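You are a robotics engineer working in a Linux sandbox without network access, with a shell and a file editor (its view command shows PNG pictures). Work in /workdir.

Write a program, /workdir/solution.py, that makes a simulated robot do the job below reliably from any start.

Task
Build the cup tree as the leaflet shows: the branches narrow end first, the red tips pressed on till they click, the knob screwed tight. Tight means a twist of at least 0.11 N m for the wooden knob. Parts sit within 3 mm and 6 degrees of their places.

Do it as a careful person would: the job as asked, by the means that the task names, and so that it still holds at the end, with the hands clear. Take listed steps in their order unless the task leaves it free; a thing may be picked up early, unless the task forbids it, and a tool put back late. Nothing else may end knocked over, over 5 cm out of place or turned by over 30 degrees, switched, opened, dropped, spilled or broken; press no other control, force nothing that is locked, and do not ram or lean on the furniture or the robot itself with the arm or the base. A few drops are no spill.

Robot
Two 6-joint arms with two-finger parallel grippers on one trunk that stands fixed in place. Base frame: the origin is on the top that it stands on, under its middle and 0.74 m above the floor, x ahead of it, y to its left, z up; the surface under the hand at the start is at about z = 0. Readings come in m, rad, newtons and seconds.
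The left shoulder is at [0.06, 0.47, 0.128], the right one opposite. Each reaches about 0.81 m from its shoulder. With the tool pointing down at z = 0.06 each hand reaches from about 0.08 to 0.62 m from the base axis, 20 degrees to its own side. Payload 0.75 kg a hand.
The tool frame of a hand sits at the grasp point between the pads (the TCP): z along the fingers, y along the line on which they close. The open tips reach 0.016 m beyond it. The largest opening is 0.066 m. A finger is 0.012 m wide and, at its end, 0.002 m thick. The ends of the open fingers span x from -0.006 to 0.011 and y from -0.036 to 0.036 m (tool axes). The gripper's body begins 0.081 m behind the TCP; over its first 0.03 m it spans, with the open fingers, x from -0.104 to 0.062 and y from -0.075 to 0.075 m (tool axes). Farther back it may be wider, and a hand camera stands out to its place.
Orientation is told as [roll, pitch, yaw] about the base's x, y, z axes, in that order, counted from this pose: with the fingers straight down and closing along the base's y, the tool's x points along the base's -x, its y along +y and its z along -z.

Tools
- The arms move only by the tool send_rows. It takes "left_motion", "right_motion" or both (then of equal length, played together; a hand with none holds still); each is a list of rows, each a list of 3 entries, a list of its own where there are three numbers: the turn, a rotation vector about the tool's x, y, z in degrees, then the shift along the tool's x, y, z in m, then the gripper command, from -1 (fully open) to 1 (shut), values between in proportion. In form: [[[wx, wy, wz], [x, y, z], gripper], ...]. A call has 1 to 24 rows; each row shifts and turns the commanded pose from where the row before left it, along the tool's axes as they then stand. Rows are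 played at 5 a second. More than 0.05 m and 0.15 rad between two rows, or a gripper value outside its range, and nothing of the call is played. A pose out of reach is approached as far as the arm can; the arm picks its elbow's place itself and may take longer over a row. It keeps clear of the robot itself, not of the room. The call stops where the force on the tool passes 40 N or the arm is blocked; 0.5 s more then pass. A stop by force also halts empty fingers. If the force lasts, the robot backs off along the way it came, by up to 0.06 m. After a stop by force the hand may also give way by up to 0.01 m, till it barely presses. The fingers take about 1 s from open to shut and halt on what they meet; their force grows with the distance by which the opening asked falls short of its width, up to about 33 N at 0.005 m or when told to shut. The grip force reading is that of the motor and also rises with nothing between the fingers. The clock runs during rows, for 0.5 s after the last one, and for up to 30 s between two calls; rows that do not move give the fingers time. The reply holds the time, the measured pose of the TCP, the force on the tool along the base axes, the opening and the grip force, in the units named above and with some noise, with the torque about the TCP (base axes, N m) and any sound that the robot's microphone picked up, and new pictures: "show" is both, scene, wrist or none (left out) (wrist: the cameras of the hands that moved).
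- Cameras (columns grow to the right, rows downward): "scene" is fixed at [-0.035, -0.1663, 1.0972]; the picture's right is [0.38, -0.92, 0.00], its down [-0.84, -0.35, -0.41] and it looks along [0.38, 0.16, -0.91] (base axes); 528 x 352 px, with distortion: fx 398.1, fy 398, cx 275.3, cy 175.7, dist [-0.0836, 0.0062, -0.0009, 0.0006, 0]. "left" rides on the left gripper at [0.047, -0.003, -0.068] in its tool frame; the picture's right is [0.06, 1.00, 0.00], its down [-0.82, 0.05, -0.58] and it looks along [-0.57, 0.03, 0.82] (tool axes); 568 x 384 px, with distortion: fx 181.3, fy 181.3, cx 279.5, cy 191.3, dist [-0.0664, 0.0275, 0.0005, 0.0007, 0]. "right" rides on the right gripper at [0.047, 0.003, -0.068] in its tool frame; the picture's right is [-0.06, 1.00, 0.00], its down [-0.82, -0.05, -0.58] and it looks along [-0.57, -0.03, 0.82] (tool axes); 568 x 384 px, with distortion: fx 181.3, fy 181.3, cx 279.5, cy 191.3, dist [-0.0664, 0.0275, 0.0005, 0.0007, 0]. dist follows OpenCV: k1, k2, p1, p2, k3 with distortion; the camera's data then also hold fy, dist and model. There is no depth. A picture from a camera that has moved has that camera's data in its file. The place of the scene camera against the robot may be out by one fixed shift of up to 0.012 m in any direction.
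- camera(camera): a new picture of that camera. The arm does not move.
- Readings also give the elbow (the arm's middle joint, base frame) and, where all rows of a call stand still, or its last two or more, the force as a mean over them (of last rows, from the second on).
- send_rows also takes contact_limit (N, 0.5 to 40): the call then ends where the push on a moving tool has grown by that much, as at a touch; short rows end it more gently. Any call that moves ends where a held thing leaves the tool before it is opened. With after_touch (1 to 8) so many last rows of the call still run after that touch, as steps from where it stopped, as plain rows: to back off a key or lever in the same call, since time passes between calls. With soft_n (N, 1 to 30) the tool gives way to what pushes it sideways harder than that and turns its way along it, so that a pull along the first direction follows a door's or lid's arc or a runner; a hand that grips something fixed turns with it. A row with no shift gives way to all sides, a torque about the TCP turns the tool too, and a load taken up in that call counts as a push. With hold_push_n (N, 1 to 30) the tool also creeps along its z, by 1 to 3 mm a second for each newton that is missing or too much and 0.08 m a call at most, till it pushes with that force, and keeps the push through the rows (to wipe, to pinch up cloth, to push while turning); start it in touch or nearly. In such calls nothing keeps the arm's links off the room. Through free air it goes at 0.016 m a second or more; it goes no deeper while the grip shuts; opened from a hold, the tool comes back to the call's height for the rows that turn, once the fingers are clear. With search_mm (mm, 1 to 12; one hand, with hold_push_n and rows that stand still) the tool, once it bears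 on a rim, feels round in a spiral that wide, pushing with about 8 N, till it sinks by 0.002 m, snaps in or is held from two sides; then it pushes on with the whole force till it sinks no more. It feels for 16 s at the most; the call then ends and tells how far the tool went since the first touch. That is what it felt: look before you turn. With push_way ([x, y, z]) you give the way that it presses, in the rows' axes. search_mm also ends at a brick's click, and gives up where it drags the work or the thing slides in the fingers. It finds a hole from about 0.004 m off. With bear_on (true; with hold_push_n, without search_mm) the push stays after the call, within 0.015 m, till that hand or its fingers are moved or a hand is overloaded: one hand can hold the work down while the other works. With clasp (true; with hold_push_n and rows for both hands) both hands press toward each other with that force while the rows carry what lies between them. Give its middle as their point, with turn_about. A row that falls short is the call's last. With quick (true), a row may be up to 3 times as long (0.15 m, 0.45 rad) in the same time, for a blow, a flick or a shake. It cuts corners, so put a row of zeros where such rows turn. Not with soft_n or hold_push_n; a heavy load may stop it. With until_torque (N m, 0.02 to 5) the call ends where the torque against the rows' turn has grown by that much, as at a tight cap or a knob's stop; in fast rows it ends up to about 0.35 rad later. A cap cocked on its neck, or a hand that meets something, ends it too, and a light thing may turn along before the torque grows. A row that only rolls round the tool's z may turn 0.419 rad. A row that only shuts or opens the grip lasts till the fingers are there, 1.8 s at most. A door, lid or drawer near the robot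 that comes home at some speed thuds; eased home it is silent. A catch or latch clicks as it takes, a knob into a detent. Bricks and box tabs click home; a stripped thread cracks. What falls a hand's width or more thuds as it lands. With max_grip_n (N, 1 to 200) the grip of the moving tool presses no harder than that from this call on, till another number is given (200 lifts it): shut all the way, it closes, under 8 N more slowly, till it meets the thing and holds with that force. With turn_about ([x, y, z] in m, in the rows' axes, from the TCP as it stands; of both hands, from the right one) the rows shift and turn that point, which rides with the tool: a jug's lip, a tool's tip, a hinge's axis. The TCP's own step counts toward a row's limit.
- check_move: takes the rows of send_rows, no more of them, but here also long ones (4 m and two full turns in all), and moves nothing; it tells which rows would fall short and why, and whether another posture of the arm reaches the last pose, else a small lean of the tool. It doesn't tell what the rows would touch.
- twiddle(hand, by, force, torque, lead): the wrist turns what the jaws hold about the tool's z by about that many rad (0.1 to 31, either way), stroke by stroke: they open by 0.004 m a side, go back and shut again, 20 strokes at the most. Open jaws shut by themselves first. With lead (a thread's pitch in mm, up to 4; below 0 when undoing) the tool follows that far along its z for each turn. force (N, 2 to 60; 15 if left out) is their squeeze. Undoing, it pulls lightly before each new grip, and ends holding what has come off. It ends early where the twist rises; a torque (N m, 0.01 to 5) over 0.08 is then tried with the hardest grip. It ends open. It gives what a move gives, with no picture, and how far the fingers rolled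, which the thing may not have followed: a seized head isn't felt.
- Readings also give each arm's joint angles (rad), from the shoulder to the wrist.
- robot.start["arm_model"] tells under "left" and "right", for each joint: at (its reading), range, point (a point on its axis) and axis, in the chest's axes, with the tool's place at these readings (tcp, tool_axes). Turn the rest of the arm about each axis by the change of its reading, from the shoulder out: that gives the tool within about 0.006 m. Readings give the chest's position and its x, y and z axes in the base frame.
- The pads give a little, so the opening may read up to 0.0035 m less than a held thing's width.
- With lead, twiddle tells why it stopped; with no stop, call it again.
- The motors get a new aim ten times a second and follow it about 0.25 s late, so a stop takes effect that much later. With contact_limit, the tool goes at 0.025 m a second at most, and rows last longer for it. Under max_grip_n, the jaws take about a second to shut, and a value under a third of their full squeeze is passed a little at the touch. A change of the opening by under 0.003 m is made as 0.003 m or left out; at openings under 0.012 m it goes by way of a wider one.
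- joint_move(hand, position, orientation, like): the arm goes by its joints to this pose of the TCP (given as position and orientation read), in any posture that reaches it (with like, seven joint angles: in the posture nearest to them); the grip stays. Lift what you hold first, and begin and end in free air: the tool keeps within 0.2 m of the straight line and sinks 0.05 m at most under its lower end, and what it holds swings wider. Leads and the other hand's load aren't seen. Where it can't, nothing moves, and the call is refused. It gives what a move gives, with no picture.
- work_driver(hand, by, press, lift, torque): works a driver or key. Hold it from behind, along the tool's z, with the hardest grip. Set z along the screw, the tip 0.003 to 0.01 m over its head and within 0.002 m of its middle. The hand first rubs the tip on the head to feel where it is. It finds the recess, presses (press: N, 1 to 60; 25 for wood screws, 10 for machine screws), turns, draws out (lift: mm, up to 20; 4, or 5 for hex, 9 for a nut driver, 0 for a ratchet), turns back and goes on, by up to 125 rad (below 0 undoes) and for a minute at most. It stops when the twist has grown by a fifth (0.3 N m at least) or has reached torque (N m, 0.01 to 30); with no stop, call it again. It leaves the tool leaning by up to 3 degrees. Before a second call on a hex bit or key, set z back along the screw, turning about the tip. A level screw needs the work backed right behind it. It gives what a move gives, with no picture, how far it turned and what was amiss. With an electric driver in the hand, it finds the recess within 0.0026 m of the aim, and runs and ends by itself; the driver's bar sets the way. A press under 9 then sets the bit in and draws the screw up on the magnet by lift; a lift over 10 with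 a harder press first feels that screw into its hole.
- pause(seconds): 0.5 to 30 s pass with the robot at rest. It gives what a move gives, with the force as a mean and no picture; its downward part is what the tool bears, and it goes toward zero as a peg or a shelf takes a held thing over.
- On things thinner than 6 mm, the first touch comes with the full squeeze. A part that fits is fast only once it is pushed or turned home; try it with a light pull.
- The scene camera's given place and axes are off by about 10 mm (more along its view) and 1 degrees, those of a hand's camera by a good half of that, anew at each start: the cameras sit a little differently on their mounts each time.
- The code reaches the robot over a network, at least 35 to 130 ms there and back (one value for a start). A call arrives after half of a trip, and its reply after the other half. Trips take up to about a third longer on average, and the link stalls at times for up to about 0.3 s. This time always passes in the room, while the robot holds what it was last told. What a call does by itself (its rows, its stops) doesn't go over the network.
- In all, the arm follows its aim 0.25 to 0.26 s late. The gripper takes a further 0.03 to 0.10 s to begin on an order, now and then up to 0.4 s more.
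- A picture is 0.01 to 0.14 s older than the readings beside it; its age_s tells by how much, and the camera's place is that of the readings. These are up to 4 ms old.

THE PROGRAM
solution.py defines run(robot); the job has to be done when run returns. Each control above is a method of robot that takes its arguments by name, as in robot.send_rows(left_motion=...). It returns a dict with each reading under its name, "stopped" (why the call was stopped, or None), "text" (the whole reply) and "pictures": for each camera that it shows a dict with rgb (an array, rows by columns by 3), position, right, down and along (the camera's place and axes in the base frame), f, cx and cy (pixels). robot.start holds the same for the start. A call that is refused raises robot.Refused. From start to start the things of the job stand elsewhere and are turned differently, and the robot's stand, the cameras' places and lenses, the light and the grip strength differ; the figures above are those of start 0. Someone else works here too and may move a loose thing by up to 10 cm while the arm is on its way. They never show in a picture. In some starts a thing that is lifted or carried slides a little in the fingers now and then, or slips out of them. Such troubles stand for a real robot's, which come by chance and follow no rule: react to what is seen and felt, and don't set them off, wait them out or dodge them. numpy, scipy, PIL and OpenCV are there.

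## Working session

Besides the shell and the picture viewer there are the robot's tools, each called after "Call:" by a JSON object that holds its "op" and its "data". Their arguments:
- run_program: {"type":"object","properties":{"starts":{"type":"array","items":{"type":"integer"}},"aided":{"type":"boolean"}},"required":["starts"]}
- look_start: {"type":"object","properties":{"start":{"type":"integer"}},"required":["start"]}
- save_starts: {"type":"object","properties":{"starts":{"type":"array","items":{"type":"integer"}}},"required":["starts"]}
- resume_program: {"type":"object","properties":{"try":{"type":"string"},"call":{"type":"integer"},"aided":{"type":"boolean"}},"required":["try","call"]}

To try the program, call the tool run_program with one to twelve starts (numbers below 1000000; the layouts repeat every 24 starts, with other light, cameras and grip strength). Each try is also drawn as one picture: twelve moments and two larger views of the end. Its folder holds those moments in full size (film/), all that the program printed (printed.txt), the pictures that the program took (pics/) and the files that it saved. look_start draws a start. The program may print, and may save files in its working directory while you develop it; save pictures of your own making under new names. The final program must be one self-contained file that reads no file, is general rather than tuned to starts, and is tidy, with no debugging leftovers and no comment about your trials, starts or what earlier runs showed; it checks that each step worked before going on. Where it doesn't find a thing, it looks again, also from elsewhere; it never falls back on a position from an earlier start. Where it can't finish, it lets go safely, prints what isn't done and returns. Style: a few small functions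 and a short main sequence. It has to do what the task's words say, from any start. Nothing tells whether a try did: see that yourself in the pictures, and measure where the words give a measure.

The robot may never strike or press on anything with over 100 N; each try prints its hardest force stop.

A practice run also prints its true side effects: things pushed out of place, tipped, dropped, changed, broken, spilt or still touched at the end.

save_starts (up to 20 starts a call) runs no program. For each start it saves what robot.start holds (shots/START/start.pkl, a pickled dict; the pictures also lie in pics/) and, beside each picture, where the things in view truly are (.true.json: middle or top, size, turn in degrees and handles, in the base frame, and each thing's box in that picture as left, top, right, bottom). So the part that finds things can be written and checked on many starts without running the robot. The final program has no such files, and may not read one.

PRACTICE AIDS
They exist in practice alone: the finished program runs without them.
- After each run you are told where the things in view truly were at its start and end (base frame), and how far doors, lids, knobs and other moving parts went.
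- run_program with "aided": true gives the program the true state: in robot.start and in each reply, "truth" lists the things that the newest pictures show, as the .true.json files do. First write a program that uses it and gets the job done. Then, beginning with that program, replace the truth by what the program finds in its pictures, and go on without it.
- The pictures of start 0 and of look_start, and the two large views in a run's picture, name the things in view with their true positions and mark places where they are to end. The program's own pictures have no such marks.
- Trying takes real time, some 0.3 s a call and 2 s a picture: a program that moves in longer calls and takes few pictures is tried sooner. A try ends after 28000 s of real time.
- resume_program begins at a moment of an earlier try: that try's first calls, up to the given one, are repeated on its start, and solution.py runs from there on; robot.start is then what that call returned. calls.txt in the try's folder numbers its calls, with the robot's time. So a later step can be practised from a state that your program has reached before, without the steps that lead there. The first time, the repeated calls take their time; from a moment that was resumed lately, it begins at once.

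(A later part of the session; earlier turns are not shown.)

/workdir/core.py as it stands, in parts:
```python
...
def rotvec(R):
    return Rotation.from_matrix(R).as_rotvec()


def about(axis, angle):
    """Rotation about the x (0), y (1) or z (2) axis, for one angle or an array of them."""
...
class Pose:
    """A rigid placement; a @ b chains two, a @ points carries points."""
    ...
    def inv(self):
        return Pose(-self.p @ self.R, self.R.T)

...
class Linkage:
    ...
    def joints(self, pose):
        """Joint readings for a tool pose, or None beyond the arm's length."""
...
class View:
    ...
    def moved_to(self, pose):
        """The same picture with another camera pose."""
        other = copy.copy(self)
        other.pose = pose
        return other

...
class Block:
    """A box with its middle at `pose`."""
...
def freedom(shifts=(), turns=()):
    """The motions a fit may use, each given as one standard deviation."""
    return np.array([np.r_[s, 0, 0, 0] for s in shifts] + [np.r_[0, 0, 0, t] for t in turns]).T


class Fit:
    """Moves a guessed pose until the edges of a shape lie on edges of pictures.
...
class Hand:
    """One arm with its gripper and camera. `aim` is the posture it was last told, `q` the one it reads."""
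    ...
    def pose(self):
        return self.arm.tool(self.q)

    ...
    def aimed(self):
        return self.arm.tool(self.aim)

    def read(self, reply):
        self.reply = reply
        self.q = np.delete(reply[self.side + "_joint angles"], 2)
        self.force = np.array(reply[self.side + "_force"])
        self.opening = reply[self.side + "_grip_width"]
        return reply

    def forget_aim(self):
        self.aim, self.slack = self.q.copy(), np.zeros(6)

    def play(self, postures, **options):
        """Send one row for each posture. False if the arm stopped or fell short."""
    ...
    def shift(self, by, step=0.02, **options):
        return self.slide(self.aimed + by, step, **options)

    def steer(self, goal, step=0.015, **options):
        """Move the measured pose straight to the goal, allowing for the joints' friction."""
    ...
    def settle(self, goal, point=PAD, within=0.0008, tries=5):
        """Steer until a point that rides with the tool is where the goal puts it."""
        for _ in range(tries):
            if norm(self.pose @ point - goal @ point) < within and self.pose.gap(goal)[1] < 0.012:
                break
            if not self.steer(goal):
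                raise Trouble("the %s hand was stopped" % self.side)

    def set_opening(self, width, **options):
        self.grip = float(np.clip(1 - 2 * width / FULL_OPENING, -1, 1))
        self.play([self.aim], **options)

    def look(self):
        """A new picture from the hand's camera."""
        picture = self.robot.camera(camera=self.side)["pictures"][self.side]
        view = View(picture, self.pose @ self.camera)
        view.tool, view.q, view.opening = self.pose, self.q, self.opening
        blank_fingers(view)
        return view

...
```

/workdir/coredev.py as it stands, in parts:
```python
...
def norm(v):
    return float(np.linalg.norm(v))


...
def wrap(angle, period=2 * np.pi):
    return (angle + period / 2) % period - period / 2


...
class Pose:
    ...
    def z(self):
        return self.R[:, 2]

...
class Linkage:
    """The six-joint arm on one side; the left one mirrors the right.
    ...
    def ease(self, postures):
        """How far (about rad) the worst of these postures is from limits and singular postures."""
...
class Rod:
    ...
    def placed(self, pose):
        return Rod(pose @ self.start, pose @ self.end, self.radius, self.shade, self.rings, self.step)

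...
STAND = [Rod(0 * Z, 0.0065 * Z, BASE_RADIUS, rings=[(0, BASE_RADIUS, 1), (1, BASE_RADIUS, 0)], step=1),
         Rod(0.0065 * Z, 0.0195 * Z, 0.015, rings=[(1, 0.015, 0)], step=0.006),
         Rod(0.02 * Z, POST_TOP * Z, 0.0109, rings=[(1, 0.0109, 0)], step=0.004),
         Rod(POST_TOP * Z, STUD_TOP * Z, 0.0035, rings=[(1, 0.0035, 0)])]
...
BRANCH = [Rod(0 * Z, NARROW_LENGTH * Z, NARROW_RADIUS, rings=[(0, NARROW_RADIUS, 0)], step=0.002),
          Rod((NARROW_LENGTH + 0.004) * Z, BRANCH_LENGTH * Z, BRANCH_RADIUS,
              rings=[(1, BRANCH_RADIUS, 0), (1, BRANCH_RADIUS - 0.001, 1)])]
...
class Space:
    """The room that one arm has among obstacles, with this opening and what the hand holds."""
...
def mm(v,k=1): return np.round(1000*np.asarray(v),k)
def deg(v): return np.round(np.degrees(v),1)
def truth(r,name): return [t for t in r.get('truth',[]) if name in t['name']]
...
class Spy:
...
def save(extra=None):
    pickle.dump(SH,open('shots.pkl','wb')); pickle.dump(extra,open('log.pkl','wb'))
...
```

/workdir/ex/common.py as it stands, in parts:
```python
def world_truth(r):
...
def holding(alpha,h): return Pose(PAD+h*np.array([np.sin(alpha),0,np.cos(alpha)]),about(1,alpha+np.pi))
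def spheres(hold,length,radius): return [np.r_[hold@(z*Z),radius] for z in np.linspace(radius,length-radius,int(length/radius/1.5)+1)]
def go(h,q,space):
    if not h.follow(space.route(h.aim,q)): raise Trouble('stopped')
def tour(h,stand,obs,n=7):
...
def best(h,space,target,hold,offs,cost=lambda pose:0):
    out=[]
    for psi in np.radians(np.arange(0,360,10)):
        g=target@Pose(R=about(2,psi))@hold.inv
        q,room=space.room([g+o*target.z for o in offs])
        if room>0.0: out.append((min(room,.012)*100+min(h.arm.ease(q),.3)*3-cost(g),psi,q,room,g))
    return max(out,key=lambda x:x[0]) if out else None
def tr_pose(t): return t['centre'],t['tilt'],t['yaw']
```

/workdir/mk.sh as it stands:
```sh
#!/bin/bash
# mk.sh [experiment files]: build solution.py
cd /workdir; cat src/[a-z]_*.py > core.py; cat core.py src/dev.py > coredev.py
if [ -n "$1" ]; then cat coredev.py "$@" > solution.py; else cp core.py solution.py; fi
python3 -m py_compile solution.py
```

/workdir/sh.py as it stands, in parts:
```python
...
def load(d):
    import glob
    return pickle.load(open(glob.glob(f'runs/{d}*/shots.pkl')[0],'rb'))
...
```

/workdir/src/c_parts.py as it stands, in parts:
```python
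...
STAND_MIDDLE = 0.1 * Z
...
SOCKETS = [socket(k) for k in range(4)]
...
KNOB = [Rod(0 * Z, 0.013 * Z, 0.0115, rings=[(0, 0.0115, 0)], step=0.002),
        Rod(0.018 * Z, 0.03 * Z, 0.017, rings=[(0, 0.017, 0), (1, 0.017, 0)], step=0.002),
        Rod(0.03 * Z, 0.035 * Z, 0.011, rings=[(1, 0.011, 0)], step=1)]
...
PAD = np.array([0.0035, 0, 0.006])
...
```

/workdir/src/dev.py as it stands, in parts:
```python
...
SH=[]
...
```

View /workdir/v/a.png

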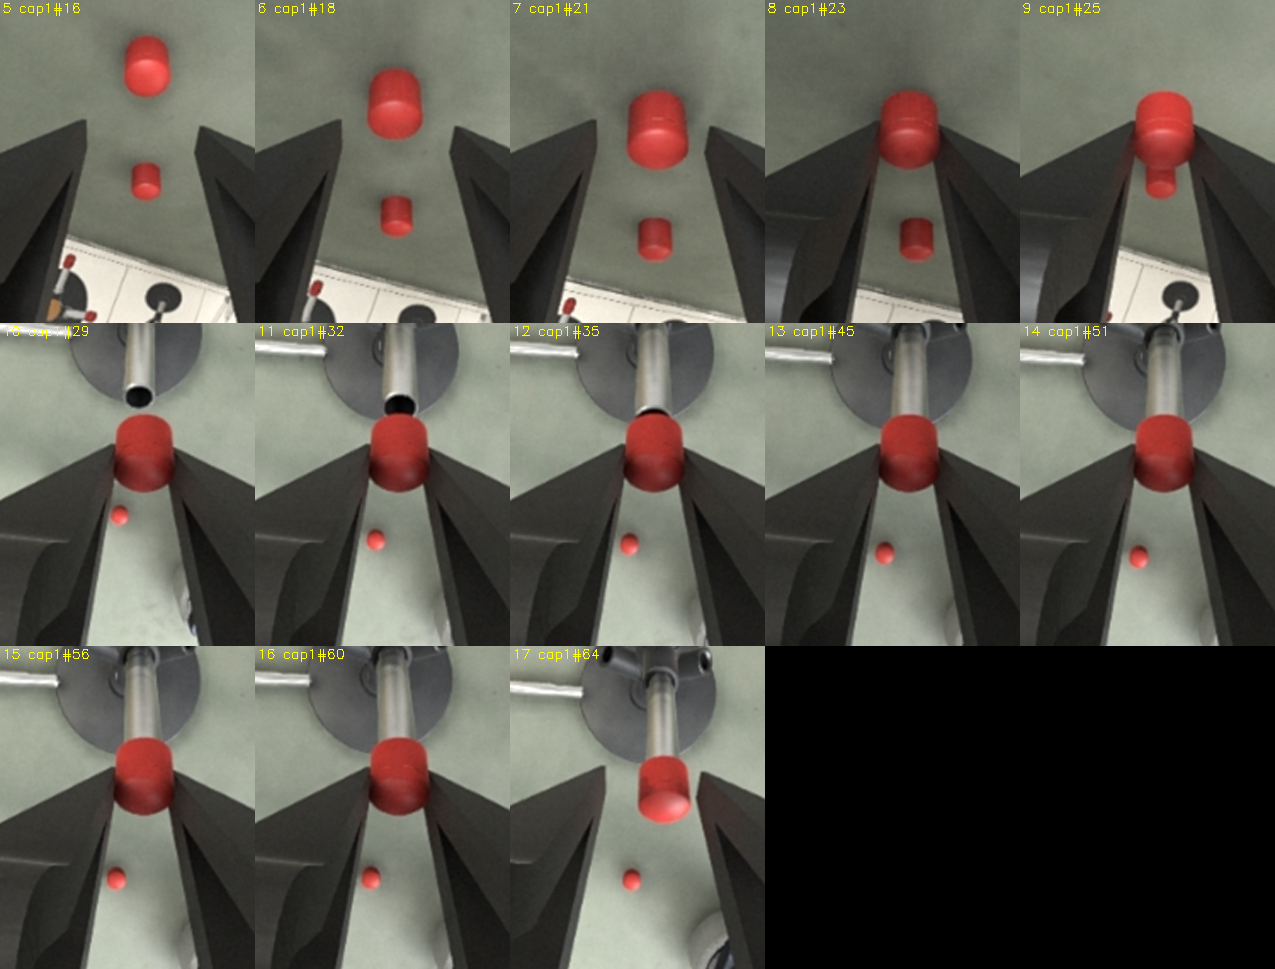

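```bash
cd /workdir && cat > ex/e6.py <<'EOF'
def run(robot):
    robot=Spy(robot); r=robot.pause(seconds=.5); robot.start={**r,'pictures':robot.camera(camera='left')['pictures']}; L=Hand(robot,'left'); L.grip=1
    S=Pose([.225,.171,0],about(2,np.radians(104))); M=S@SOCKETS[1]; p0=L.pose.p
    show=lambda:print([(t['name'][:5],)+tr_pose(t) for t in robot.truth if t['centre'][2]>.1 and 'leaf' not in t['name']])
    st=lambda w:print('  ',w,mm((L.pose.p-p0)@M.R),mm((L.aimed.p-p0)@M.R),np.round(L.force@M.R,1),np.round(L.force,1))
    st('0')
    for n in range(12):
        ok=L.shift(-.002*M.z-.001*Z); st(n)
        if n%3==2: L.look(); show()
        if not ok or 'click' in L.reply['text']: break
    print(L.reply['text'][-400:])
    L.look(); show(); L.shift(.02*M.z+.005*Z); st('back'); L.set_opening(.03); L.shift(-.04*L.pose.z); L.look(); show()
    for d in (.03*Y,-.03*Y,.03*Z):
        L.shift(d); q0=L.q
        for t in (.5,1,2,4): L.read(robot.pause(seconds=t)); print(t,mm(L.q-q0,0))
    L.set_opening(0); print(mm(L.q-q0,0))
    save()
EOF
./mk.sh ex/common.py ex/common2.py ex/e6.py
```

```text
(no output)
```

Call:
{"op": "resume_program", "data": {"try": "012_start0", "call": 165, "aided": true}}

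```text
start 0: the program ran to its end; ended at 217 s after 39 calls; force stops 0; side effects: none; picture: runs/013_start0/film.png
truly, at the start (base frame, m): cup tree stand middle [0.225, 0.172, 0.106], turned 104.0 degrees; steel branch middle [0.273, 0.353, 0.051], turned -75.0 degrees; steel branch middle [0.317, 0.364, 0.051], turned -75.0 degrees; steel branch middle [0.362, 0.376, 0.051], turned -75.0 degrees; steel branch middle [0.406, 0.387, 0.051], turned -75.0 degrees; red tip cap middle [0.368, 0.09, 0.01], turned -108.0 degrees; red tip cap middle [0.308, 0.031, 0.01], turned 145.0 degrees; red tip cap middle [0.056, 0.196, 0.01], turned -175.0 degrees; red tip cap middle [0.048, 0.132, 0.01], turned -134.0 degrees; wooden knob middle [0.386, 0.262, 0.018], turned 137.0 degrees; wooden branch holder middle [0.34, 0.37, 0.012], turned 15.0 degrees; white rack base middle [0.275, -0.5, 0.02], turned -90.0 degrees; leaflet middle [0.584, 0.253, 0.133], turned -90.0 degrees; leaflet middle [0.579, -0.5, 0.133], turned -90.0 degrees; long bright tube middle [0.272, -0.23, 0.022], turned -90.0 degrees; teal locking strip middle [0.382, -0.265, 0.007], turned 0.0 degrees
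truly, at the end (base frame, m): cup tree stand middle [0.224, 0.171, 0.106], turned 102.0 degrees; steel branch middle [0.198, 0.273, 0.01], turned 11.0 degrees; steel branch middle [0.175, 0.161, 0.171], turned 114.0 degrees; steel branch middle [0.362, 0.376, 0.051], turned -75.0 degrees; steel branch middle [0.406, 0.387, 0.051], turned -75.0 degrees; red tip cap middle [0.368, 0.09, 0.01], turned -108.0 degrees; red tip cap middle [0.145, 0.155, 0.2], turned -69.0 degrees; red tip cap middle [0.056, 0.196, 0.01], turned -175.0 degrees; red tip cap middle [0.048, 0.132, 0.01], turned -134.0 degrees; wooden knob middle [0.386, 0.262, 0.018], turned 137.0 degrees; white rack base middle [0.275, -0.5, 0.02], turned -90.0 degrees; leaflet middle [0.579, -0.5, 0.133], turned -90.0 degrees; wooden branch holder middle [0.34, 0.37, 0.012], turned 15.0 degrees; long bright tube middle [0.272, -0.23, 0.022], turned -90.0 degrees; teal locking strip middle [0.382, -0.265, 0.007], turned 0.0 degrees; black side rail middle [0.33, -0.24, 0.017], turned 0.0 degrees
 [-11.8  -6.9  22.3]
   2 [-0.3 -0.2 -0.6] [-2.1  0.  -8.1] [ 8.2 -3.9 28.4] [-12.7  -7.2  26. ]
[('cup t', [0.226, 0.171, 0.106], 0, 104.0), ('steel', [0.177, 0.158, 0.17], 49, 117.0), ('red t', [0.145, 0.15, 0.198], 49, -67.0)]
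   NOTE 7 send_rows ['heard: snap']
   3 [-0.6 -0.8 -1.9] [ -2.8   0.  -10.9] [ 9.2 -2.6 31. ] [-14.1  -6.2  28.6]
   4 [-0.4 -0.7 -4.2] [ -3.5   0.  -13.6] [10.4  0.6 31.3] [-14.2  -2.9  29.6]
   5 [-2.2 -0.3 -6.5] [ -4.2   0.  -16.3] [ 7.6 -0.1 31.2] [-15.9  -4.1  27.6]
[('cup t', [0.226, 0.171, 0.106], 0, 104.0), ('steel', [0.177, 0.158, 0.17], 49, 118.0), ('red t', [0.146, 0.15, 0.198], 49, -65.0)]
   6 [-3.5 -0.5 -9. ] [ -4.9  -0.  -19. ] [ 9.1  0.5 30.4] [-14.5  -3.1  28.1]
   7 [ -3.5  -1.3 -11. ] [ -5.6  -0.  -21.7] [ 9.3 -0.8 30.2] [-13.9  -4.3  28.1]
   8 [ -4.   -0.8 -14.7] [ -6.3  -0.  -24.4] [ 9.  -0.9 29.5] [-13.6  -4.3  27.3]
[('cup t', [0.226, 0.171, 0.106], 0, 104.0), ('steel', [0.178, 0.158, 0.17], 48, 119.0), ('red t', [0.147, 0.15, 0.199], 48, -64.0)]
   9 [ -5.5  -0.4 -19. ] [ -7.   -0.  -27.1] [ 7.8 -0.5 26.4] [-12.4  -3.6  24.3]
   10 [ -5.4  -1.1 -19. ] [ -7.7  -0.  -29.8] [11.  -2.2 33.3] [-14.5  -5.9  31.4]
   11 [ -6.   -1.1 -24.1] [ -8.4  -0.  -32.6] [ 7.9  1.1 27.3] [-13.4  -2.2  25. ]
[('cup t', [0.226, 0.171, 0.106], 0, 104.0), ('steel', [0.178, 0.159, 0.17], 48, 117.0), ('red t', [0.147, 0.15, 0.199], 48, -65.0)]
t_force: [-0.3, -0.9, 0.3]
right_wrist_torque: [0.0, 0.02, -0.04]
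right_grip_width: 0.0659
right_gripper_force: 0.1
right_joint angles: [0.0, -0.332, 0.0, 1.585, 0.002, 1.901, -0.003]
right_elbow: [0.018, -0.47, 0.4308]
left joints allow a turn about the tool's z of: [1.745, -4.189]
chest position: [0.0, -0.0001, 0.1281]
chest axes: [[1.0, 0.0, 0.0002], [0.0, 1.0, 0.0001], [-0.0002, -0.0001, 1.0]]
[('cup t', [0.226, 0.171, 0.106], 0, 104.0), ('steel', [0.178, 0.159, 0.17], 48, 117.0), ('red t', [0.147, 0.15, 0.199], 48, -65.0)]
   back [ -1.5   2.3 -23.6] [-4.9 -0.  -9. ] [-1.5  4.1 -2.3] [-0.4  4.1 -2.7]
[('cup t', [0.226, 0.172, 0.106], 0, 104.0), ('steel', [0.177, 0.16, 0.171], 47, 116.0), ('red t', [0.147, 0.153, 0.2], 47, -66.0)]
0.5 [0. 0. 1. 0. 0. 0.]
1 [ 0. -2.  3.  0. -2.  0.]
2 [ 2. -2.  3.  0. -2.  0.]
4 [ 2. -4.  5.  0. -2.  0.]
0.5 [ 0.  2.  0.  0.  0. -2.]
1 [ 0.  2. -2.  0.  0. -2.]
2 [ 0.  2. -3.  0.  0. -2.]
4 [ 0.  4. -5.  0.  0. -2.]
0.5 [ 0.  0. -1.  0.  2.  0.]
1 [ 0.  0. -3.  0.  2.  0.]
2 [ 0.  0. -3.  0.  2.  0.]
4 [ 0.  0. -7.  0.  4.  0.]
[ 0.  0. -7. -2.  4.  0.]
```

```bash
cd /workdir
head -4 runs/013_start0/printed.txt; cat > a9.py <<'EOF'
from coredev import *
import json
exec(open('ex/common.py').read())
class H: arm=Linkage('left')
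h=H()
for k in range(24):
    r0={'truth':json.load(open(f'shots/{k}/pics/000_scene.true.json'))['things']}
    t=truth(r0,'stand')
    if not t: print(k,'hidden'); continue
    t=t[0]; S=Pose(t['centre'][:2]+[0],about(2,np.radians(t['yaw']))); obs=world_truth(r0)+[r for b in truth(r0,'steel') for r in placed(BRANCH,Pose(np.array(b['centre'])-.045*Z))]
    line=''
    for s in range(4):
        shape=STAND+[r for j in range(4) if j!=s for r in placed(BRANCH,SOCKETS[j]@Pose(-.022*Z))[1:]]
        sp=Space(h.arm,obs+placed(shape,S),.025); M=S@SOCKETS[s]
        az=wrap(np.arctan2(M.z[1],M.z[0])-np.arctan2(*(h.arm.shoulder-S.p)[1::-1]))
        line+=f' |{int(np.degrees(az)):4d} '
        for a in (10,20,30,40):
            r=best(h,sp,M,holding(np.radians(a),.074),[.02,-.022]); line+='B' if r and r[3]>.008 and h.arm.ease(r[2])>.08 else '.'
        line+=' '
        for a in (0,10,20,30):
            r=best(h,sp,M@Pose(.068*Z),holding(np.radians(a),.017),[.025,-.012]); line+='c' if r and r[3]>.008 and h.arm.ease(r[2])>.08 else '.'
    r=best(h,Space(h.arm,obs,.04),S@Pose(.2*Z),holding(0,.028),[.025,0])
    print(f'{k:2d} d={norm((S.p-h.arm.shoulder)[:2]):.2f}',line,'knob',r and round(h.arm.ease(r[2]),2))
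EOF
python3 a9.py
```

```text
   0 [0. 0. 0.] [0. 0. 0.] [ 3.8 -2.7 20.3] [-10.5  -5.4  17.1]
   0 [-0.  -0.2  0.1] [-0.7  0.  -2.7] [ 4.7 -3.9 22.4] [-11.   -6.8  19.3]
   1 [-0.1 -0.3 -0.4] [-1.4  0.  -5.4] [ 6.3 -3.8 25.1] [-11.8  -6.9  22.3]
   2 [-0.3 -0.2 -0.6] [-2.1  0.  -8.1] [ 8.2 -3.9 28.4] [-12.7  -7.2  26. ]
 0 d=0.34  | -14 BBBB cccc |  75 BBBB cccc | 165 .BBB ...c |-104 BBBB cccc knob 0.35
 1 d=0.35  |  72 BBBB cccc | 162 ..BB ...c |-107 BBBB cccc | -17 BBBB cccc knob 0.53
 2 d=0.44  |-133 ..BB ...c | -43 BBBB cccc |  46 BBBB cccc | 136 ...B .... knob 0.41
 3 d=0.42  |  -7 BBBB cccc |  82 ...B .... | 172 ...B .... | -97 BBBB cccc knob 0.31
 4 d=0.43  | -11 BBBB cccc |  78 .BBB ...c | 168 ...B .... |-101 BBBB .ccc knob 0.42
 5 d=0.37  |  64 BBBB cccc | 154 ..BB .... |-115 BBBB .ccc | -25 BBBB cccc knob 0.52
 6 d=0.49  | 148 .... .... |-121 ...B .... | -31 BBBB cccc |  58 ..BB ...c knob 0.28
 7 d=0.43  | 124 .BBB ..cc |-145 ...B .... | -55 BBBB cccc |  34 BBBB cccc knob 0.43
 8 d=0.36  | -50 BBBB cccc |  39 BBBB cccc | 129 BBBB .ccc |-140 .BBB ...c knob 0.53
 9 d=0.38  |-124 BBBB .ccc | -34 BBBB cccc |  55 BBBB cccc | 145 ..BB ...c knob 0.51
10 d=0.43  |-162 ...B .... | -72 BBBB cccc |  17 BBBB cccc | 107 BBBB .ccc knob 0.42
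11 d=0.37  |-132 BBBB ..cc | -42 BBBB cccc |  47 BBBB cccc | 137 ..BB ...c knob 0.51
12 d=0.32  |  75 BBBB cccc | 165 ..BB ...c |-104 BBBB cccc | -14 BBBB .ccc knob 0.54
13 d=0.52  |  50 .... .... | 140 .... .... |-129 .... .... | -39 BBBB cccc knob None
14 d=0.53  | 151 .... .... |-118 .... .... | -28 BBBB cccc |  61 BBBB cccc knob None
15 d=0.43  | -58 BBBB cccc |  31 BBBB cccc | 121 .BBB ..cc |-148 ...B .... knob 0.43
16 d=0.25  | 149 BBBB .ccc |-120 BBBB .ccc | -30 BBBB cccc |  59 BBBB cccc knob 0.54
17 d=0.39  | 147 .BBB ...c |-122 .BBB ..cc | -32 BBBB cccc |  57 BBBB cccc knob 0.5
18 d=0.41  | 127 .BBB ..cc |-142 ..BB .... | -52 BBBB cccc |  37 BBBB cccc knob 0.46
19 d=0.33  | -39 BBBB cccc |  50 BBBB cccc | 140 BBBB .ccc |-129 BBBB ..cc knob 0.54
20 d=0.42  |-113 BBBB .ccc | -23 BBBB cccc |  66 BBBB .ccc | 156 ...B .... knob 0.46
21 d=0.38  | -68 BBBB cccc |  21 BBBB cccc | 111 BBBB cccc |-158 ...B .... knob 0.5
22 d=0.37  |-141 ..BB ...c | -51 BBBB cccc |  38 BBBB cccc | 128 .BBB ..cc knob 0.52
23 d=0.42  |-117 BBBB .ccc | -27 BBBB cccc |  62 ..BB ...c | 152 ...B .... knob 0.45
```

```bash
cd /workdir && cat > ex/e7.py <<'EOF'
import json
def run(robot):
    robot=Spy(robot); L=Hand(robot,'left'); r0={'truth':json.load(open('/workdir/shots/0/pics/000_scene.true.json'))['things']}
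    obs=world_truth(r0); L.shift(.04*Z); L.set_opening(.066)
    S=Pose([.225,.171,0],about(2,np.radians(104))); shape=STAND+placed(BRANCH,SOCKETS[1]@Pose(-.022*Z))[1:]
    rest=placed(BRANCH,Pose([.362,.376,.006]))+placed(BRANCH,Pose([.406,.387,.006]))+[Block(Pose([.197,.273,.01]),[.04,.1,.02])]
    S=tour(L,S,obs+rest+placed(shape,S),6)
    show=lambda:print([(t['name'][:5],)+tr_pose(t) for t in robot.truth if t['centre'][2]>.1 and 'leaf' not in t['name']])
    st=lambda w:print('  ',w,L.reply['time'],mm(M.inv@(L.pose@hold.p)),mm(M.inv@(L.aimed@hold.p)),np.round((L.force-f0),1),L.opening,L.reply['left_wrist_torque'],round(L.q[5],2))
    try:
        robot.tag='knob'; c=Pose(truth(r0,'knob')[0]['centre'][:2]+[0]); ob=[o for o in obs if not(isinstance(o,Rod) and norm(o.start-c.p)<.005)]
        hold=L.arm.bias.inv@Pose(.034*Z,about(1,np.pi)); L.set_opening(.052); sp=Space(L.arm,ob+rest+placed(shape,S),.052)
        r=best(L,sp,c,hold,[.05,.02,.0]); g=r[4]; go(L,r[2][0],sp)
        for up in (.04,.015):
            L.settle(g+up*Z,within=.002); v=L.look()
            f=Fit([(v,KNOB,())],c,c.p,freedom([.005*X,.005*Y,.001*Z]),search=(16,5)); print('  knob',round(f.match,2),f.count,mm(f.pose.p-c.p)); d=(f.pose.p-c.p)*[1,1,0]; g=g+d; c=c+d
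        L.steer(g); L.settle(g); L.look(); p0=L.pose.p; L.set_opening(0); print('  grip',L.opening,mm(L.pose.p-p0)); L.look(); L.shift(.05*Z); V=[L.look()]
        f=Fit([(v.moved_to(L.camera),KNOB,()) for v in V],hold,PAD,freedom([.0015*X,.001*Y,.0015*Z],[.006*X,.01*Y]),search=(10,4)); print('hold',f.match,f.count,mm(f.pose.p-hold.p),deg(rotvec(f.pose.R@hold.R.T))); hold=f.pose
        E=S@Pose(.211*Z); sp=Space(L.arm,ob+rest+placed(shape,S),.034,spheres(hold,.035,.017))
        r=best(L,sp,E,hold,[.02,.01],lambda g:abs(L.arm.joints(g)[5]+1.5)); roll=Pose(R=about(2,r[1])); go(L,r[2][0],sp)
        for gap in (.02,.006):
            L.settle(E@roll@Pose(gap*Z)@hold.inv,hold.p); v=L.look()
            f=Fit([(v,shape,placed(KNOB,L.pose@hold))],S,S@STAND_MIDDLE,freedom([.003*X,.003*Y,.0015*Z],[.008*X,.008*Y,.02*Z])); S=f.pose; print(' gap',gap,round(f.match,2),f.count,mm(S@(.211*Z)-E.p)); E=S@Pose(.211*Z)
        M=E; L.settle(M@roll@Pose(.003*Z)@hold.inv,hold.p,.0005); f0=L.force; print('calls',robot.n)
        for n in range(8):
            ok=L.steer(M@roll@Pose((.001-.002*n)*Z)@hold.inv) if n<3 else L.shift(-.002*Z)
            st(n)
            if not ok or (L.force-f0)[2]>4: break
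        L.look(); show(); print('calls',robot.n)
        L.play([L.aim+[0,0,0,0,0,.3*k] for k in range(1,14)]); st('rolled'); L.look(); show()
        for n in range(3):
            r=L.read(robot.twiddle(hand='left',by=25,force=15,torque=.16,lead=1.25)); L.forget_aim(); st('tw'); print([k for k in r if 'left' not in k and 'right' not in k]); L.look(); show()
        L.grip=-1; L.shift(.04*Z); L.look(); show()
    finally: save()
EOF
./mk.sh ex/common.py ex/common2.py ex/e7.py
```

```text
(no output)
```

Call:
{"op": "resume_program", "data": {"try": "009_start0", "call": 105, "aided": true}}

```text
start 0: the program ran to its end; ended at 223 s after 59 calls; force stops 0; side effects: none; picture: runs/014_start0/film.png
truly, at the start (base frame, m): cup tree stand middle [0.225, 0.172, 0.106], turned 104.0 degrees; steel branch middle [0.273, 0.353, 0.051], turned -75.0 degrees; steel branch middle [0.317, 0.364, 0.051], turned -75.0 degrees; steel branch middle [0.362, 0.376, 0.051], turned -75.0 degrees; steel branch middle [0.406, 0.387, 0.051], turned -75.0 degrees; red tip cap middle [0.368, 0.09, 0.01], turned -108.0 degrees; red tip cap middle [0.308, 0.031, 0.01], turned 145.0 degrees; red tip cap middle [0.056, 0.196, 0.01], turned -175.0 degrees; red tip cap middle [0.048, 0.132, 0.01], turned -134.0 degrees; wooden knob middle [0.386, 0.262, 0.018], turned 137.0 degrees; wooden branch holder middle [0.34, 0.37, 0.012], turned 15.0 degrees; white rack base middle [0.275, -0.5, 0.02], turned -90.0 degrees; leaflet middle [0.584, 0.253, 0.133], turned -90.0 degrees; leaflet middle [0.579, -0.5, 0.133], turned -90.0 degrees; long bright tube middle [0.272, -0.23, 0.022], turned -90.0 degrees; teal locking strip middle [0.382, -0.265, 0.007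], turned 0.0 degrees
truly, at the end (base frame, m): cup tree stand middle [0.225, 0.171, 0.106], turned 104.0 degrees; steel branch middle [0.197, 0.273, 0.01], turned 10.0 degrees; steel branch middle [0.177, 0.159, 0.171], turned 117.0 degrees; red tip cap middle [0.54, -0.046, 0.01], turned -173.0 degrees; red tip cap middle [0.308, 0.031, 0.01], turned 145.0 degrees; red tip cap middle [0.056, 0.196, 0.01], turned -175.0 degrees; red tip cap middle [0.048, 0.132, 0.01], turned -134.0 degrees; wooden knob middle [0.47, -0.05, 0.016], turned -176.0 degrees; white rack base middle [0.275, -0.5, 0.02], turned -90.0 degrees; wooden branch holder middle [0.34, 0.37, 0.012], turned 15.0 degrees; leaflet middle [0.579, -0.5, 0.133], turned -90.0 degrees; long bright tube middle [0.272, -0.23, 0.022], turned -90.0 degrees; teal locking strip middle [0.382, -0.265, 0.007], turned 0.0 degrees; black side rail middle [0.33, -0.24, 0.017], turned 0.0 degrees; long bright tube middle [0.241, -0.23, 0.022], turned -90.0 degrees; long bright tube middle [0.21, -0.23, 0.022], turned -90.0 degrees
tour [0.66 0.72 0.74 0.74 0.71 0.7 ] [  0.    2.9  -2.5 -34.5  15.9  19.8] [-2.7 -0.5 -0.6] [1.3 3.8 0. ]
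  knob 0.58 110 [ 1.1  5.6 -1.5]
  knob 0.55 115 [ 0.5 -0.4 -1.2]
  grip 0.0322 [ 0.3 -0.2  0.8]
hold 0.4537683917416053 86 [-0.3 -0.2  0.5] [ 0.3  0.7 -0. ]
 gap 0.02 0.68 419 [-1.4 -0.1 -0.1]
 gap 0.006 0.68 400 [0.2 0.3 0.4]
calls 47
   0 161.3 [-0.3  0.   1.4] [-0.1 -2.4 -7.3] [ 3.8 -8.7  9.7] 0.0322 [0.21, 0.11, 0.0] -1.49
[('cup t', [0.225, 0.171, 0.106], 0, 104.0), ('steel', [0.177, 0.159, 0.171], 47, 117.0), ('woode', [0.227, 0.173, 0.232], 0, -8.0)]
calls 49
   rolled 164.5 [ 0.1 -1.3 -0.9] [ 0.1 -3.1 -7.3] [ 2.  -2.5  1.7] 0.0322 [-0.2, -0.14, 0.03] 2.4
[('cup t', [0.225, 0.171, 0.106], 0, 104.0), ('steel', [0.177, 0.159, 0.171], 47, 117.0), ('woode', [0.225, 0.17, 0.23], 1, -145.0)]
   NOTE 52 twiddle ['heard: thud', 'fingers rolled: 5.061', 'strokes: 2', 'stopped: the grip shut on nothing']
   tw 217.3 [-1.  -0.5 -2.7] [-1.  -0.5 -2.7] [ 3.2 -6.5  6.3] 0.0 [0.15, 0.02, 0.04] -1.0
['stopped', 'text', 'time', 'chest position', 'chest axes', 'heard', 'fingers rolled', 'strokes', 'truth', 'pictures']
[('cup t', [0.225, 0.171, 0.106], 0, 104.0), ('steel', [0.177, 0.159, 0.171], 47, 117.0)]
   NOTE 54 twiddle ['fingers rolled: 0.0', 'strokes: 0', 'stopped: the jaws are shut, and hold nothing']
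   tw 219.4 [-1.  -0.5 -2.7] [-1.  -0.5 -2.7] [ 4.1 -6.9  5.9] 0.0 [0.1, 0.01, -0.01] -1.0
['stopped', 'text', 'time', 'chest position', 'chest axes', 'fingers rolled', 'strokes', 'truth', 'pictures']
[('cup t', [0.225, 0.171, 0.106], 0, 104.0), ('steel', [0.177, 0.159, 0.171], 47, 117.0)]
   NOTE 56 twiddle ['fingers rolled: 0.0', 'strokes: 0', 'stopped: the jaws are shut, and hold nothing']
   tw 221.6 [-1.  -0.5 -2.7] [-1.  -0.5 -2.7] [ 3.7 -6.7  5.5] 0.0 [0.1, 0.01, -0.02] -1.0
['stopped', 'text', 'time', 'chest position', 'chest axes', 'fingers rolled', 'strokes', 'truth', 'pictures']
[('cup t', [0.225, 0.171, 0.106], 0, 104.0), ('steel', [0.177, 0.159, 0.171], 47, 117.0)]
[('cup t', [0.225, 0.171, 0.106], 0, 104.0), ('steel', [0.177, 0.159, 0.171], 47, 117.0)]
```

```bash
cd /workdir && cat >> src/dev.py <<'EOF'
MOVES=[]
def _hook():
    old=Hand.play
    def play(h,postures,**k):
        ok=old(h,postures,**k); MOVES.append((h.side,h.reply['time'],h.aim.copy(),h.q.copy(),np.r_[h.force,h.reply[h.side+'_wrist_torque']],ok,dict(k))); return ok
    Hand.play=play
_hook()
def save(extra=None):
    pickle.dump(SH,open('shots.pkl','wb')); pickle.dump(extra,open('log.pkl','wb')); pickle.dump(MOVES,open('moves.pkl','wb'))
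def resumed(robot):
    robot=Spy(robot); r=robot.pause(seconds=.5); robot.start={**r,'pictures':{s:robot.camera(camera=s)['pictures'][s] for s in('left','right')}}; return robot
EOF
cat > ex/e8.py <<'EOF'
def run(robot):
    robot=resumed(robot); L=Hand(robot,'left'); L.grip=1; p0=L.pose.p
    show=lambda:print('      ',[(t['name'][:5],)+tr_pose(t) for t in robot.truth if t['centre'][2]>.1 and 'leaf' not in t['name'] and 'steel' not in t['name']])
    st=lambda w:print('  ',w,L.reply['time'],mm(L.pose.p-p0),np.round(L.force,1),L.opening,L.reply['left_wrist_torque'],round(L.q[5],2))
    try:
        L.play([L.aim]*5,hold_push_n=5); st('push'); L.look(); show()
        L.play([L.aim+[0,0,0,0,0,.3*k] for k in range(1,14)],hold_push_n=5,until_torque=.15); st('rolled'); L.look(); show()
        if L.pose.p[2]-p0[2]>-.002: return
        for n in range(3):
            r=L.read(robot.twiddle(hand='left',by=20,force=15,torque=.15,lead=1.25)); L.forget_aim(); st('tw'); L.look(); show()
            if r['stopped']: break
        L.grip=-1; L.shift(.04*Z); L.look(); show()
    finally: save()
EOF
./mk.sh ex/common.py ex/common2.py ex/e8.py; sed -n 150,158p runs/014_start0/calls.txt
```

```text
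150 159.0 s send_rows
151 159.8 s send_rows
152 160.5 s send_rows
153 161.3 s send_rows
154 161.3 s camera
155 164.5 s send_rows
156 164.6 s camera
157 217.3 s twiddle
158 217.4 s camera
```

Call:
{"op": "resume_program", "data": {"try": "014_start0", "call": 153, "aided": true}}

```text
start 0: the program ran to its end; ended at 371 s after 15 calls; force stops 0; side effects: none; picture: runs/015_start0/film.png
truly, at the start (base frame, m): cup tree stand middle [0.225, 0.172, 0.106], turned 104.0 degrees; steel branch middle [0.273, 0.353, 0.051], turned -75.0 degrees; steel branch middle [0.317, 0.364, 0.051], turned -75.0 degrees; steel branch middle [0.362, 0.376, 0.051], turned -75.0 degrees; steel branch middle [0.406, 0.387, 0.051], turned -75.0 degrees; red tip cap middle [0.368, 0.09, 0.01], turned -108.0 degrees; red tip cap middle [0.308, 0.031, 0.01], turned 145.0 degrees; red tip cap middle [0.056, 0.196, 0.01], turned -175.0 degrees; red tip cap middle [0.048, 0.132, 0.01], turned -134.0 degrees; wooden knob middle [0.386, 0.262, 0.018], turned 137.0 degrees; wooden branch holder middle [0.34, 0.37, 0.012], turned 15.0 degrees; white rack base middle [0.275, -0.5, 0.02], turned -90.0 degrees; leaflet middle [0.584, 0.253, 0.133], turned -90.0 degrees; leaflet middle [0.579, -0.5, 0.133], turned -90.0 degrees; long bright tube middle [0.272, -0.23, 0.022], turned -90.0 degrees; teal locking strip middle [0.382, -0.265, 0.007], turned 0.0 degrees
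truly, at the end (base frame, m): cup tree stand middle [0.227, 0.171, 0.106], turned 114.0 degrees; steel branch middle [0.148, 0.274, 0.006], turned -1.0 degrees; steel branch middle [0.182, 0.151, 0.171], turned 130.0 degrees; steel branch middle [0.362, 0.376, 0.051], turned -75.0 degrees; steel branch middle [0.406, 0.387, 0.051], turned -75.0 degrees; red tip cap middle [0.368, 0.09, 0.01], turned -108.0 degrees; red tip cap middle [0.308, 0.031, 0.01], turned 145.0 degrees; red tip cap middle [0.056, 0.196, 0.01], turned -175.0 degrees; red tip cap middle [0.048, 0.132, 0.01], turned -134.0 degrees; wooden knob middle [0.227, 0.171, 0.223], turned 75.0 degrees; white rack base middle [0.275, -0.5, 0.02], turned -90.0 degrees; wooden branch holder middle [0.34, 0.37, 0.012], turned 15.0 degrees; leaflet middle [0.579, -0.5, 0.133], turned -90.0 degrees; long bright tube middle [0.272, -0.23, 0.022], turned -90.0 degrees; teal locking strip middle [0.382, -0.265, 0.007], turned 0.0 degrees; black side rail middle [0.33, -0.24, 0.017], turned 0.0 degrees
   push 164.1 [-0.3 -0.6 -5.5] [-0.4 -1.4  4. ] 0.0322 [0.4, 0.1, 0.03] -1.49
       [('cup t', [0.225, 0.172, 0.106], 0, 104.0), ('woode', [0.225, 0.172, 0.225], 0, -8.0)]
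   NOTE 6 send_rows ['stopped in row 3 (left hand): the torque grew by the amount asked; the commanded pose is now the measured one']
   rolled 165.1 [ 0.3 -0.5 -5.8] [-0.5  1.8  0. ] 0.0322 [-0.22, -0.13, 0.06] -1.36
       [('cup t', [0.226, 0.172, 0.106], 0, 119.0), ('woode', [0.226, 0.172, 0.225], 0, -2.0)]
   NOTE 8 twiddle ['fingers rolled: 7.522', 'strokes: 4']
   tw 231.0 [-0.7 -1.9 -9.5] [ 2.3 -3.8  0.8] 0.0656 [0.16, -0.01, 0.01] -3.06
       [('cup t', [0.225, 0.171, 0.106], 0, 116.0), ('woode', [0.225, 0.171, 0.224], 0, -71.0)]
   NOTE 10 twiddle ['fingers rolled: 0.995', 'strokes: 3']
   tw 300.9 [ -0.3  -5.  -10.6] [ 0.7 -1.9  1.3] 0.0654 [0.01, -0.02, 0.03] -3.06
       [('cup t', [0.227, 0.171, 0.106], 0, 115.0), ('woode', [0.227, 0.171, 0.223], 0, -125.0)]
   NOTE 12 twiddle ['fingers rolled: 2.827', 'strokes: 4']
   tw 370.1 [ 0.7 -3.8 -1.3] [ 0.1 -0.4 -3.1] 0.0656 [-0.07, -0.13, 0.0] -3.06
       [('cup t', [0.227, 0.171, 0.106], 0, 114.0), ('woode', [0.227, 0.171, 0.223], 0, 75.0)]
       [('cup t', [0.227, 0.171, 0.106], 0, 114.0), ('woode', [0.227, 0.171, 0.223], 0, 75.0)]
```

```bash
cd /workdir && cat > ex/e8.py <<'EOF'
def run(robot):
    robot=resumed(robot); L=Hand(robot,'left'); L.grip=1; p0=L.pose.p
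    show=lambda:[(t['centre'],t['yaw']) for t in robot.truth if t['centre'][2]>.1 and 'leaf' not in t['name'] and 'steel' not in t['name']]
    def st(w): L.look(); print('  ',w,L.reply['time'],mm(L.pose.p-p0),np.round(L.force,1),L.reply['left_wrist_torque'][2],round(L.q[5],2),round(L.aim[5],2),show())
    def roll(to,step,**k):
        n=int(np.ceil(abs(to-L.aim[5])/step)); return L.play([L.aim+np.r_[0,0,0,0,0,(to-L.aim[5])*(i+1)/n] for i in range(n)],**k)
    try:
        for n in range(10):
            ok=roll(-2.8,.3,until_torque=.12); st(f'stroke {n}')
            if not ok: break
            L.set_opening(.046); L.shift(-.001*Z); roll(2.8,.4); L.set_opening(0)
        print('calls',robot.n)
        for k in range(12): roll(L.aim[5]-.03,.03); st('slow')
        print('calls',robot.n)
        for F in (10,20):
            L.play([L.aim]*8,hold_push_n=F); st('push')
            for k in range(8): roll(L.aim[5]-.04,.04); st('slow')
    finally: save()
EOF
./mk.sh ex/common.py ex/common2.py ex/e8.py; sed -n 153,160p runs/015_start0/calls.txt
```

```text
153 161.3 s send_rows
154 162.3 s pause
155 162.4 s camera
156 162.5 s camera
157 164.1 s send_rows
158 164.1 s camera
159 165.1 s send_rows
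160 165.2 s camera
```

Call:
{"op": "resume_program", "data": {"try": "015_start0", "call": 157, "aided": true}}

```text
start 0: the program ran to its end; ended at 278 s after 107 calls; force stops 0; side effects: mt knob is still touched; picture: runs/016_start0/film.png
truly, at the start (base frame, m): cup tree stand middle [0.225, 0.172, 0.106], turned 104.0 degrees; steel branch middle [0.273, 0.353, 0.051], turned -75.0 degrees; steel branch middle [0.317, 0.364, 0.051], turned -75.0 degrees; steel branch middle [0.362, 0.376, 0.051], turned -75.0 degrees; steel branch middle [0.406, 0.387, 0.051], turned -75.0 degrees; red tip cap middle [0.368, 0.09, 0.01], turned -108.0 degrees; red tip cap middle [0.308, 0.031, 0.01], turned 145.0 degrees; red tip cap middle [0.056, 0.196, 0.01], turned -175.0 degrees; red tip cap middle [0.048, 0.132, 0.01], turned -134.0 degrees; wooden knob middle [0.386, 0.262, 0.018], turned 137.0 degrees; wooden branch holder middle [0.34, 0.37, 0.012], turned 15.0 degrees; white rack base middle [0.275, -0.5, 0.02], turned -90.0 degrees; leaflet middle [0.584, 0.253, 0.133], turned -90.0 degrees; leaflet middle [0.579, -0.5, 0.133], turned -90.0 degrees; long bright tube middle [0.272, -0.23, 0.022], turned -90.0 degrees; teal locking strip middle [0.382, -0.265, 0.007], turned 0.0 degrees
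truly, at the end (base frame, m): cup tree stand middle [0.227, 0.173, 0.106], turned 75.0 degrees; steel branch middle [0.221, 0.285, 0.006], turned -157.0 degrees; steel branch middle [0.179, 0.186, 0.171], turned 89.0 degrees; steel branch middle [0.406, 0.387, 0.051], turned -75.0 degrees; red tip cap middle [0.368, 0.09, 0.01], turned -108.0 degrees; red tip cap middle [0.308, 0.031, 0.01], turned 145.0 degrees; red tip cap middle [0.056, 0.196, 0.01], turned -175.0 degrees; red tip cap middle [0.048, 0.132, 0.01], turned -134.0 degrees; wooden knob middle [0.227, 0.173, 0.218], turned -37.0 degrees; wooden branch holder middle [0.34, 0.37, 0.012], turned 15.0 degrees; white rack base middle [0.275, -0.5, 0.02], turned -90.0 degrees; leaflet middle [0.579, -0.5, 0.133], turned -90.0 degrees; leaflet middle [0.584, 0.253, 0.133], turned -90.0 degrees; long bright tube middle [0.272, -0.23, 0.022], turned -90.0 degrees; teal locking strip middle [0.382, -0.265, 0.007], turned 0.0 degrees; black side rail middle [0.33, -0.24, 0.017], turned 0.0 degrees
6 [  1.8   0.7 -11.6] [-1.8  2.1 -0.1] 0.12 -0.51 -0.54 [([0.226, 0.172, 0.106], 79.0), ([0.226, 0.172, 0.218], -33.0)]
calls 71
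   push 258.8 [  1.8   0.9 -11.3] [-0.1  0.6 14.9] 0.09 -0.51 -0.54 [([0.226, 0.172, 0.106], 79.0), ([0.226, 0.172, 0.218], -33.0)]
   slow 259.9 [  2.2   1.  -11.3] [ 0.   0.1 14.9] 0.4 -0.51 -0.58 [([0.226, 0.172, 0.106], 79.0), ([0.226, 0.172, 0.218], -33.0)]
   slow 260.9 [  1.5   0.9 -11.9] [-1.1 -0.4 13.3] 0.61 -0.54 -0.62 [([0.226, 0.172, 0.106], 79.0), ([0.226, 0.172, 0.218], -33.0)]
   slow 261.9 [  1.8   0.2 -11.9] [-0.4  0.3 13.6] 0.54 -0.58 -0.66 [([0.226, 0.172, 0.106], 79.0), ([0.226, 0.172, 0.218], -33.0)]
   slow 262.9 [  1.4  -0.5 -11.9] [ 0.1 -2.2 14.3] 0.57 -0.62 -0.7 [([0.226, 0.172, 0.106], 79.0), ([0.226, 0.172, 0.218], -33.0)]
   slow 264.0 [  1.5  -0.5 -11.5] [ 0.1 -2.5 15. ] 0.61 -0.66 -0.74 [([0.226, 0.172, 0.106], 79.0), ([0.226, 0.172, 0.218], -33.0)]
   slow 265.0 [  1.4  -0.5 -12.2] [-2.5  2.8  8.5] 0.75 -0.68 -0.78 [([0.226, 0.172, 0.106], 79.0), ([0.226, 0.172, 0.218], -33.0)]
   slow 266.0 [  1.   -1.1 -12.2] [-2.3 -0.8 10.3] 0.87 -0.72 -0.82 [([0.226, 0.172, 0.106], 79.0), ([0.226, 0.172, 0.218], -33.0)]
   slow 267.1 [  1.4  -0.5 -12.2] [-1.   0.8  9.2] 0.43 -0.8 -0.86 [([0.227, 0.173, 0.106], 75.0), ([0.227, 0.173, 0.218], -37.0)]
   push 269.3 [  1.8  -0.6 -11.6] [-1.9  2.4 21.9] 0.37 -0.81 -0.86 [([0.227, 0.173, 0.106], 75.0), ([0.227, 0.173, 0.218], -37.0)]
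   slow 270.3 [  1.2  -0.8 -12.2] [-1.  -0.9 27. ] 0.56 -0.83 -0.9 [([0.227, 0.173, 0.106], 75.0), ([0.227, 0.173, 0.218], -37.0)]
   slow 271.4 [  1.4  -1.1 -12.2] [-1.1  1.  24.1] 0.61 -0.86 -0.94 [([0.227, 0.173, 0.106], 75.0), ([0.227, 0.173, 0.218], -37.0)]
   slow 272.4 [  1.2  -1.4 -12.9] [-4.2  4.  16.3] 0.53 -0.91 -0.98 [([0.227, 0.173, 0.106], 75.0), ([0.227, 0.173, 0.218], -37.0)]
   slow 273.4 [  1.1  -2.  -12.8] [-3.5  1.7 19.3] 0.58 -0.94 -1.02 [([0.227, 0.173, 0.106], 75.0), ([0.227, 0.173, 0.218], -37.0)]
   slow 274.4 [  0.7  -1.2 -13.4] [-3.9  2.7 16. ] 0.51 -0.99 -1.06 [([0.227, 0.173, 0.106], 75.0), ([0.227, 0.173, 0.218], -37.0)]
   slow 275.4 [  0.8  -1.4 -14.1] [-5.7  6.7 14. ] 0.56 -1.02 -1.1 [([0.227, 0.173, 0.106], 75.0), ([0.227, 0.173, 0.218], -37.0)]
   slow 276.5 [  0.5  -1.6 -14.1] [ 0.  -2.3 21.8] 0.57 -1.06 -1.14 [([0.227, 0.173, 0.106], 75.0), ([0.227, 0.173, 0.218], -37.0)]
   slow 277.5 [  0.9  -1.5 -14.4] [-1.4 -2.1 21.4] 0.63 -1.09 -1.18 [([0.227, 0.173, 0.106], 75.0), ([0.227, 0.173, 0.218], -37.0)]
```

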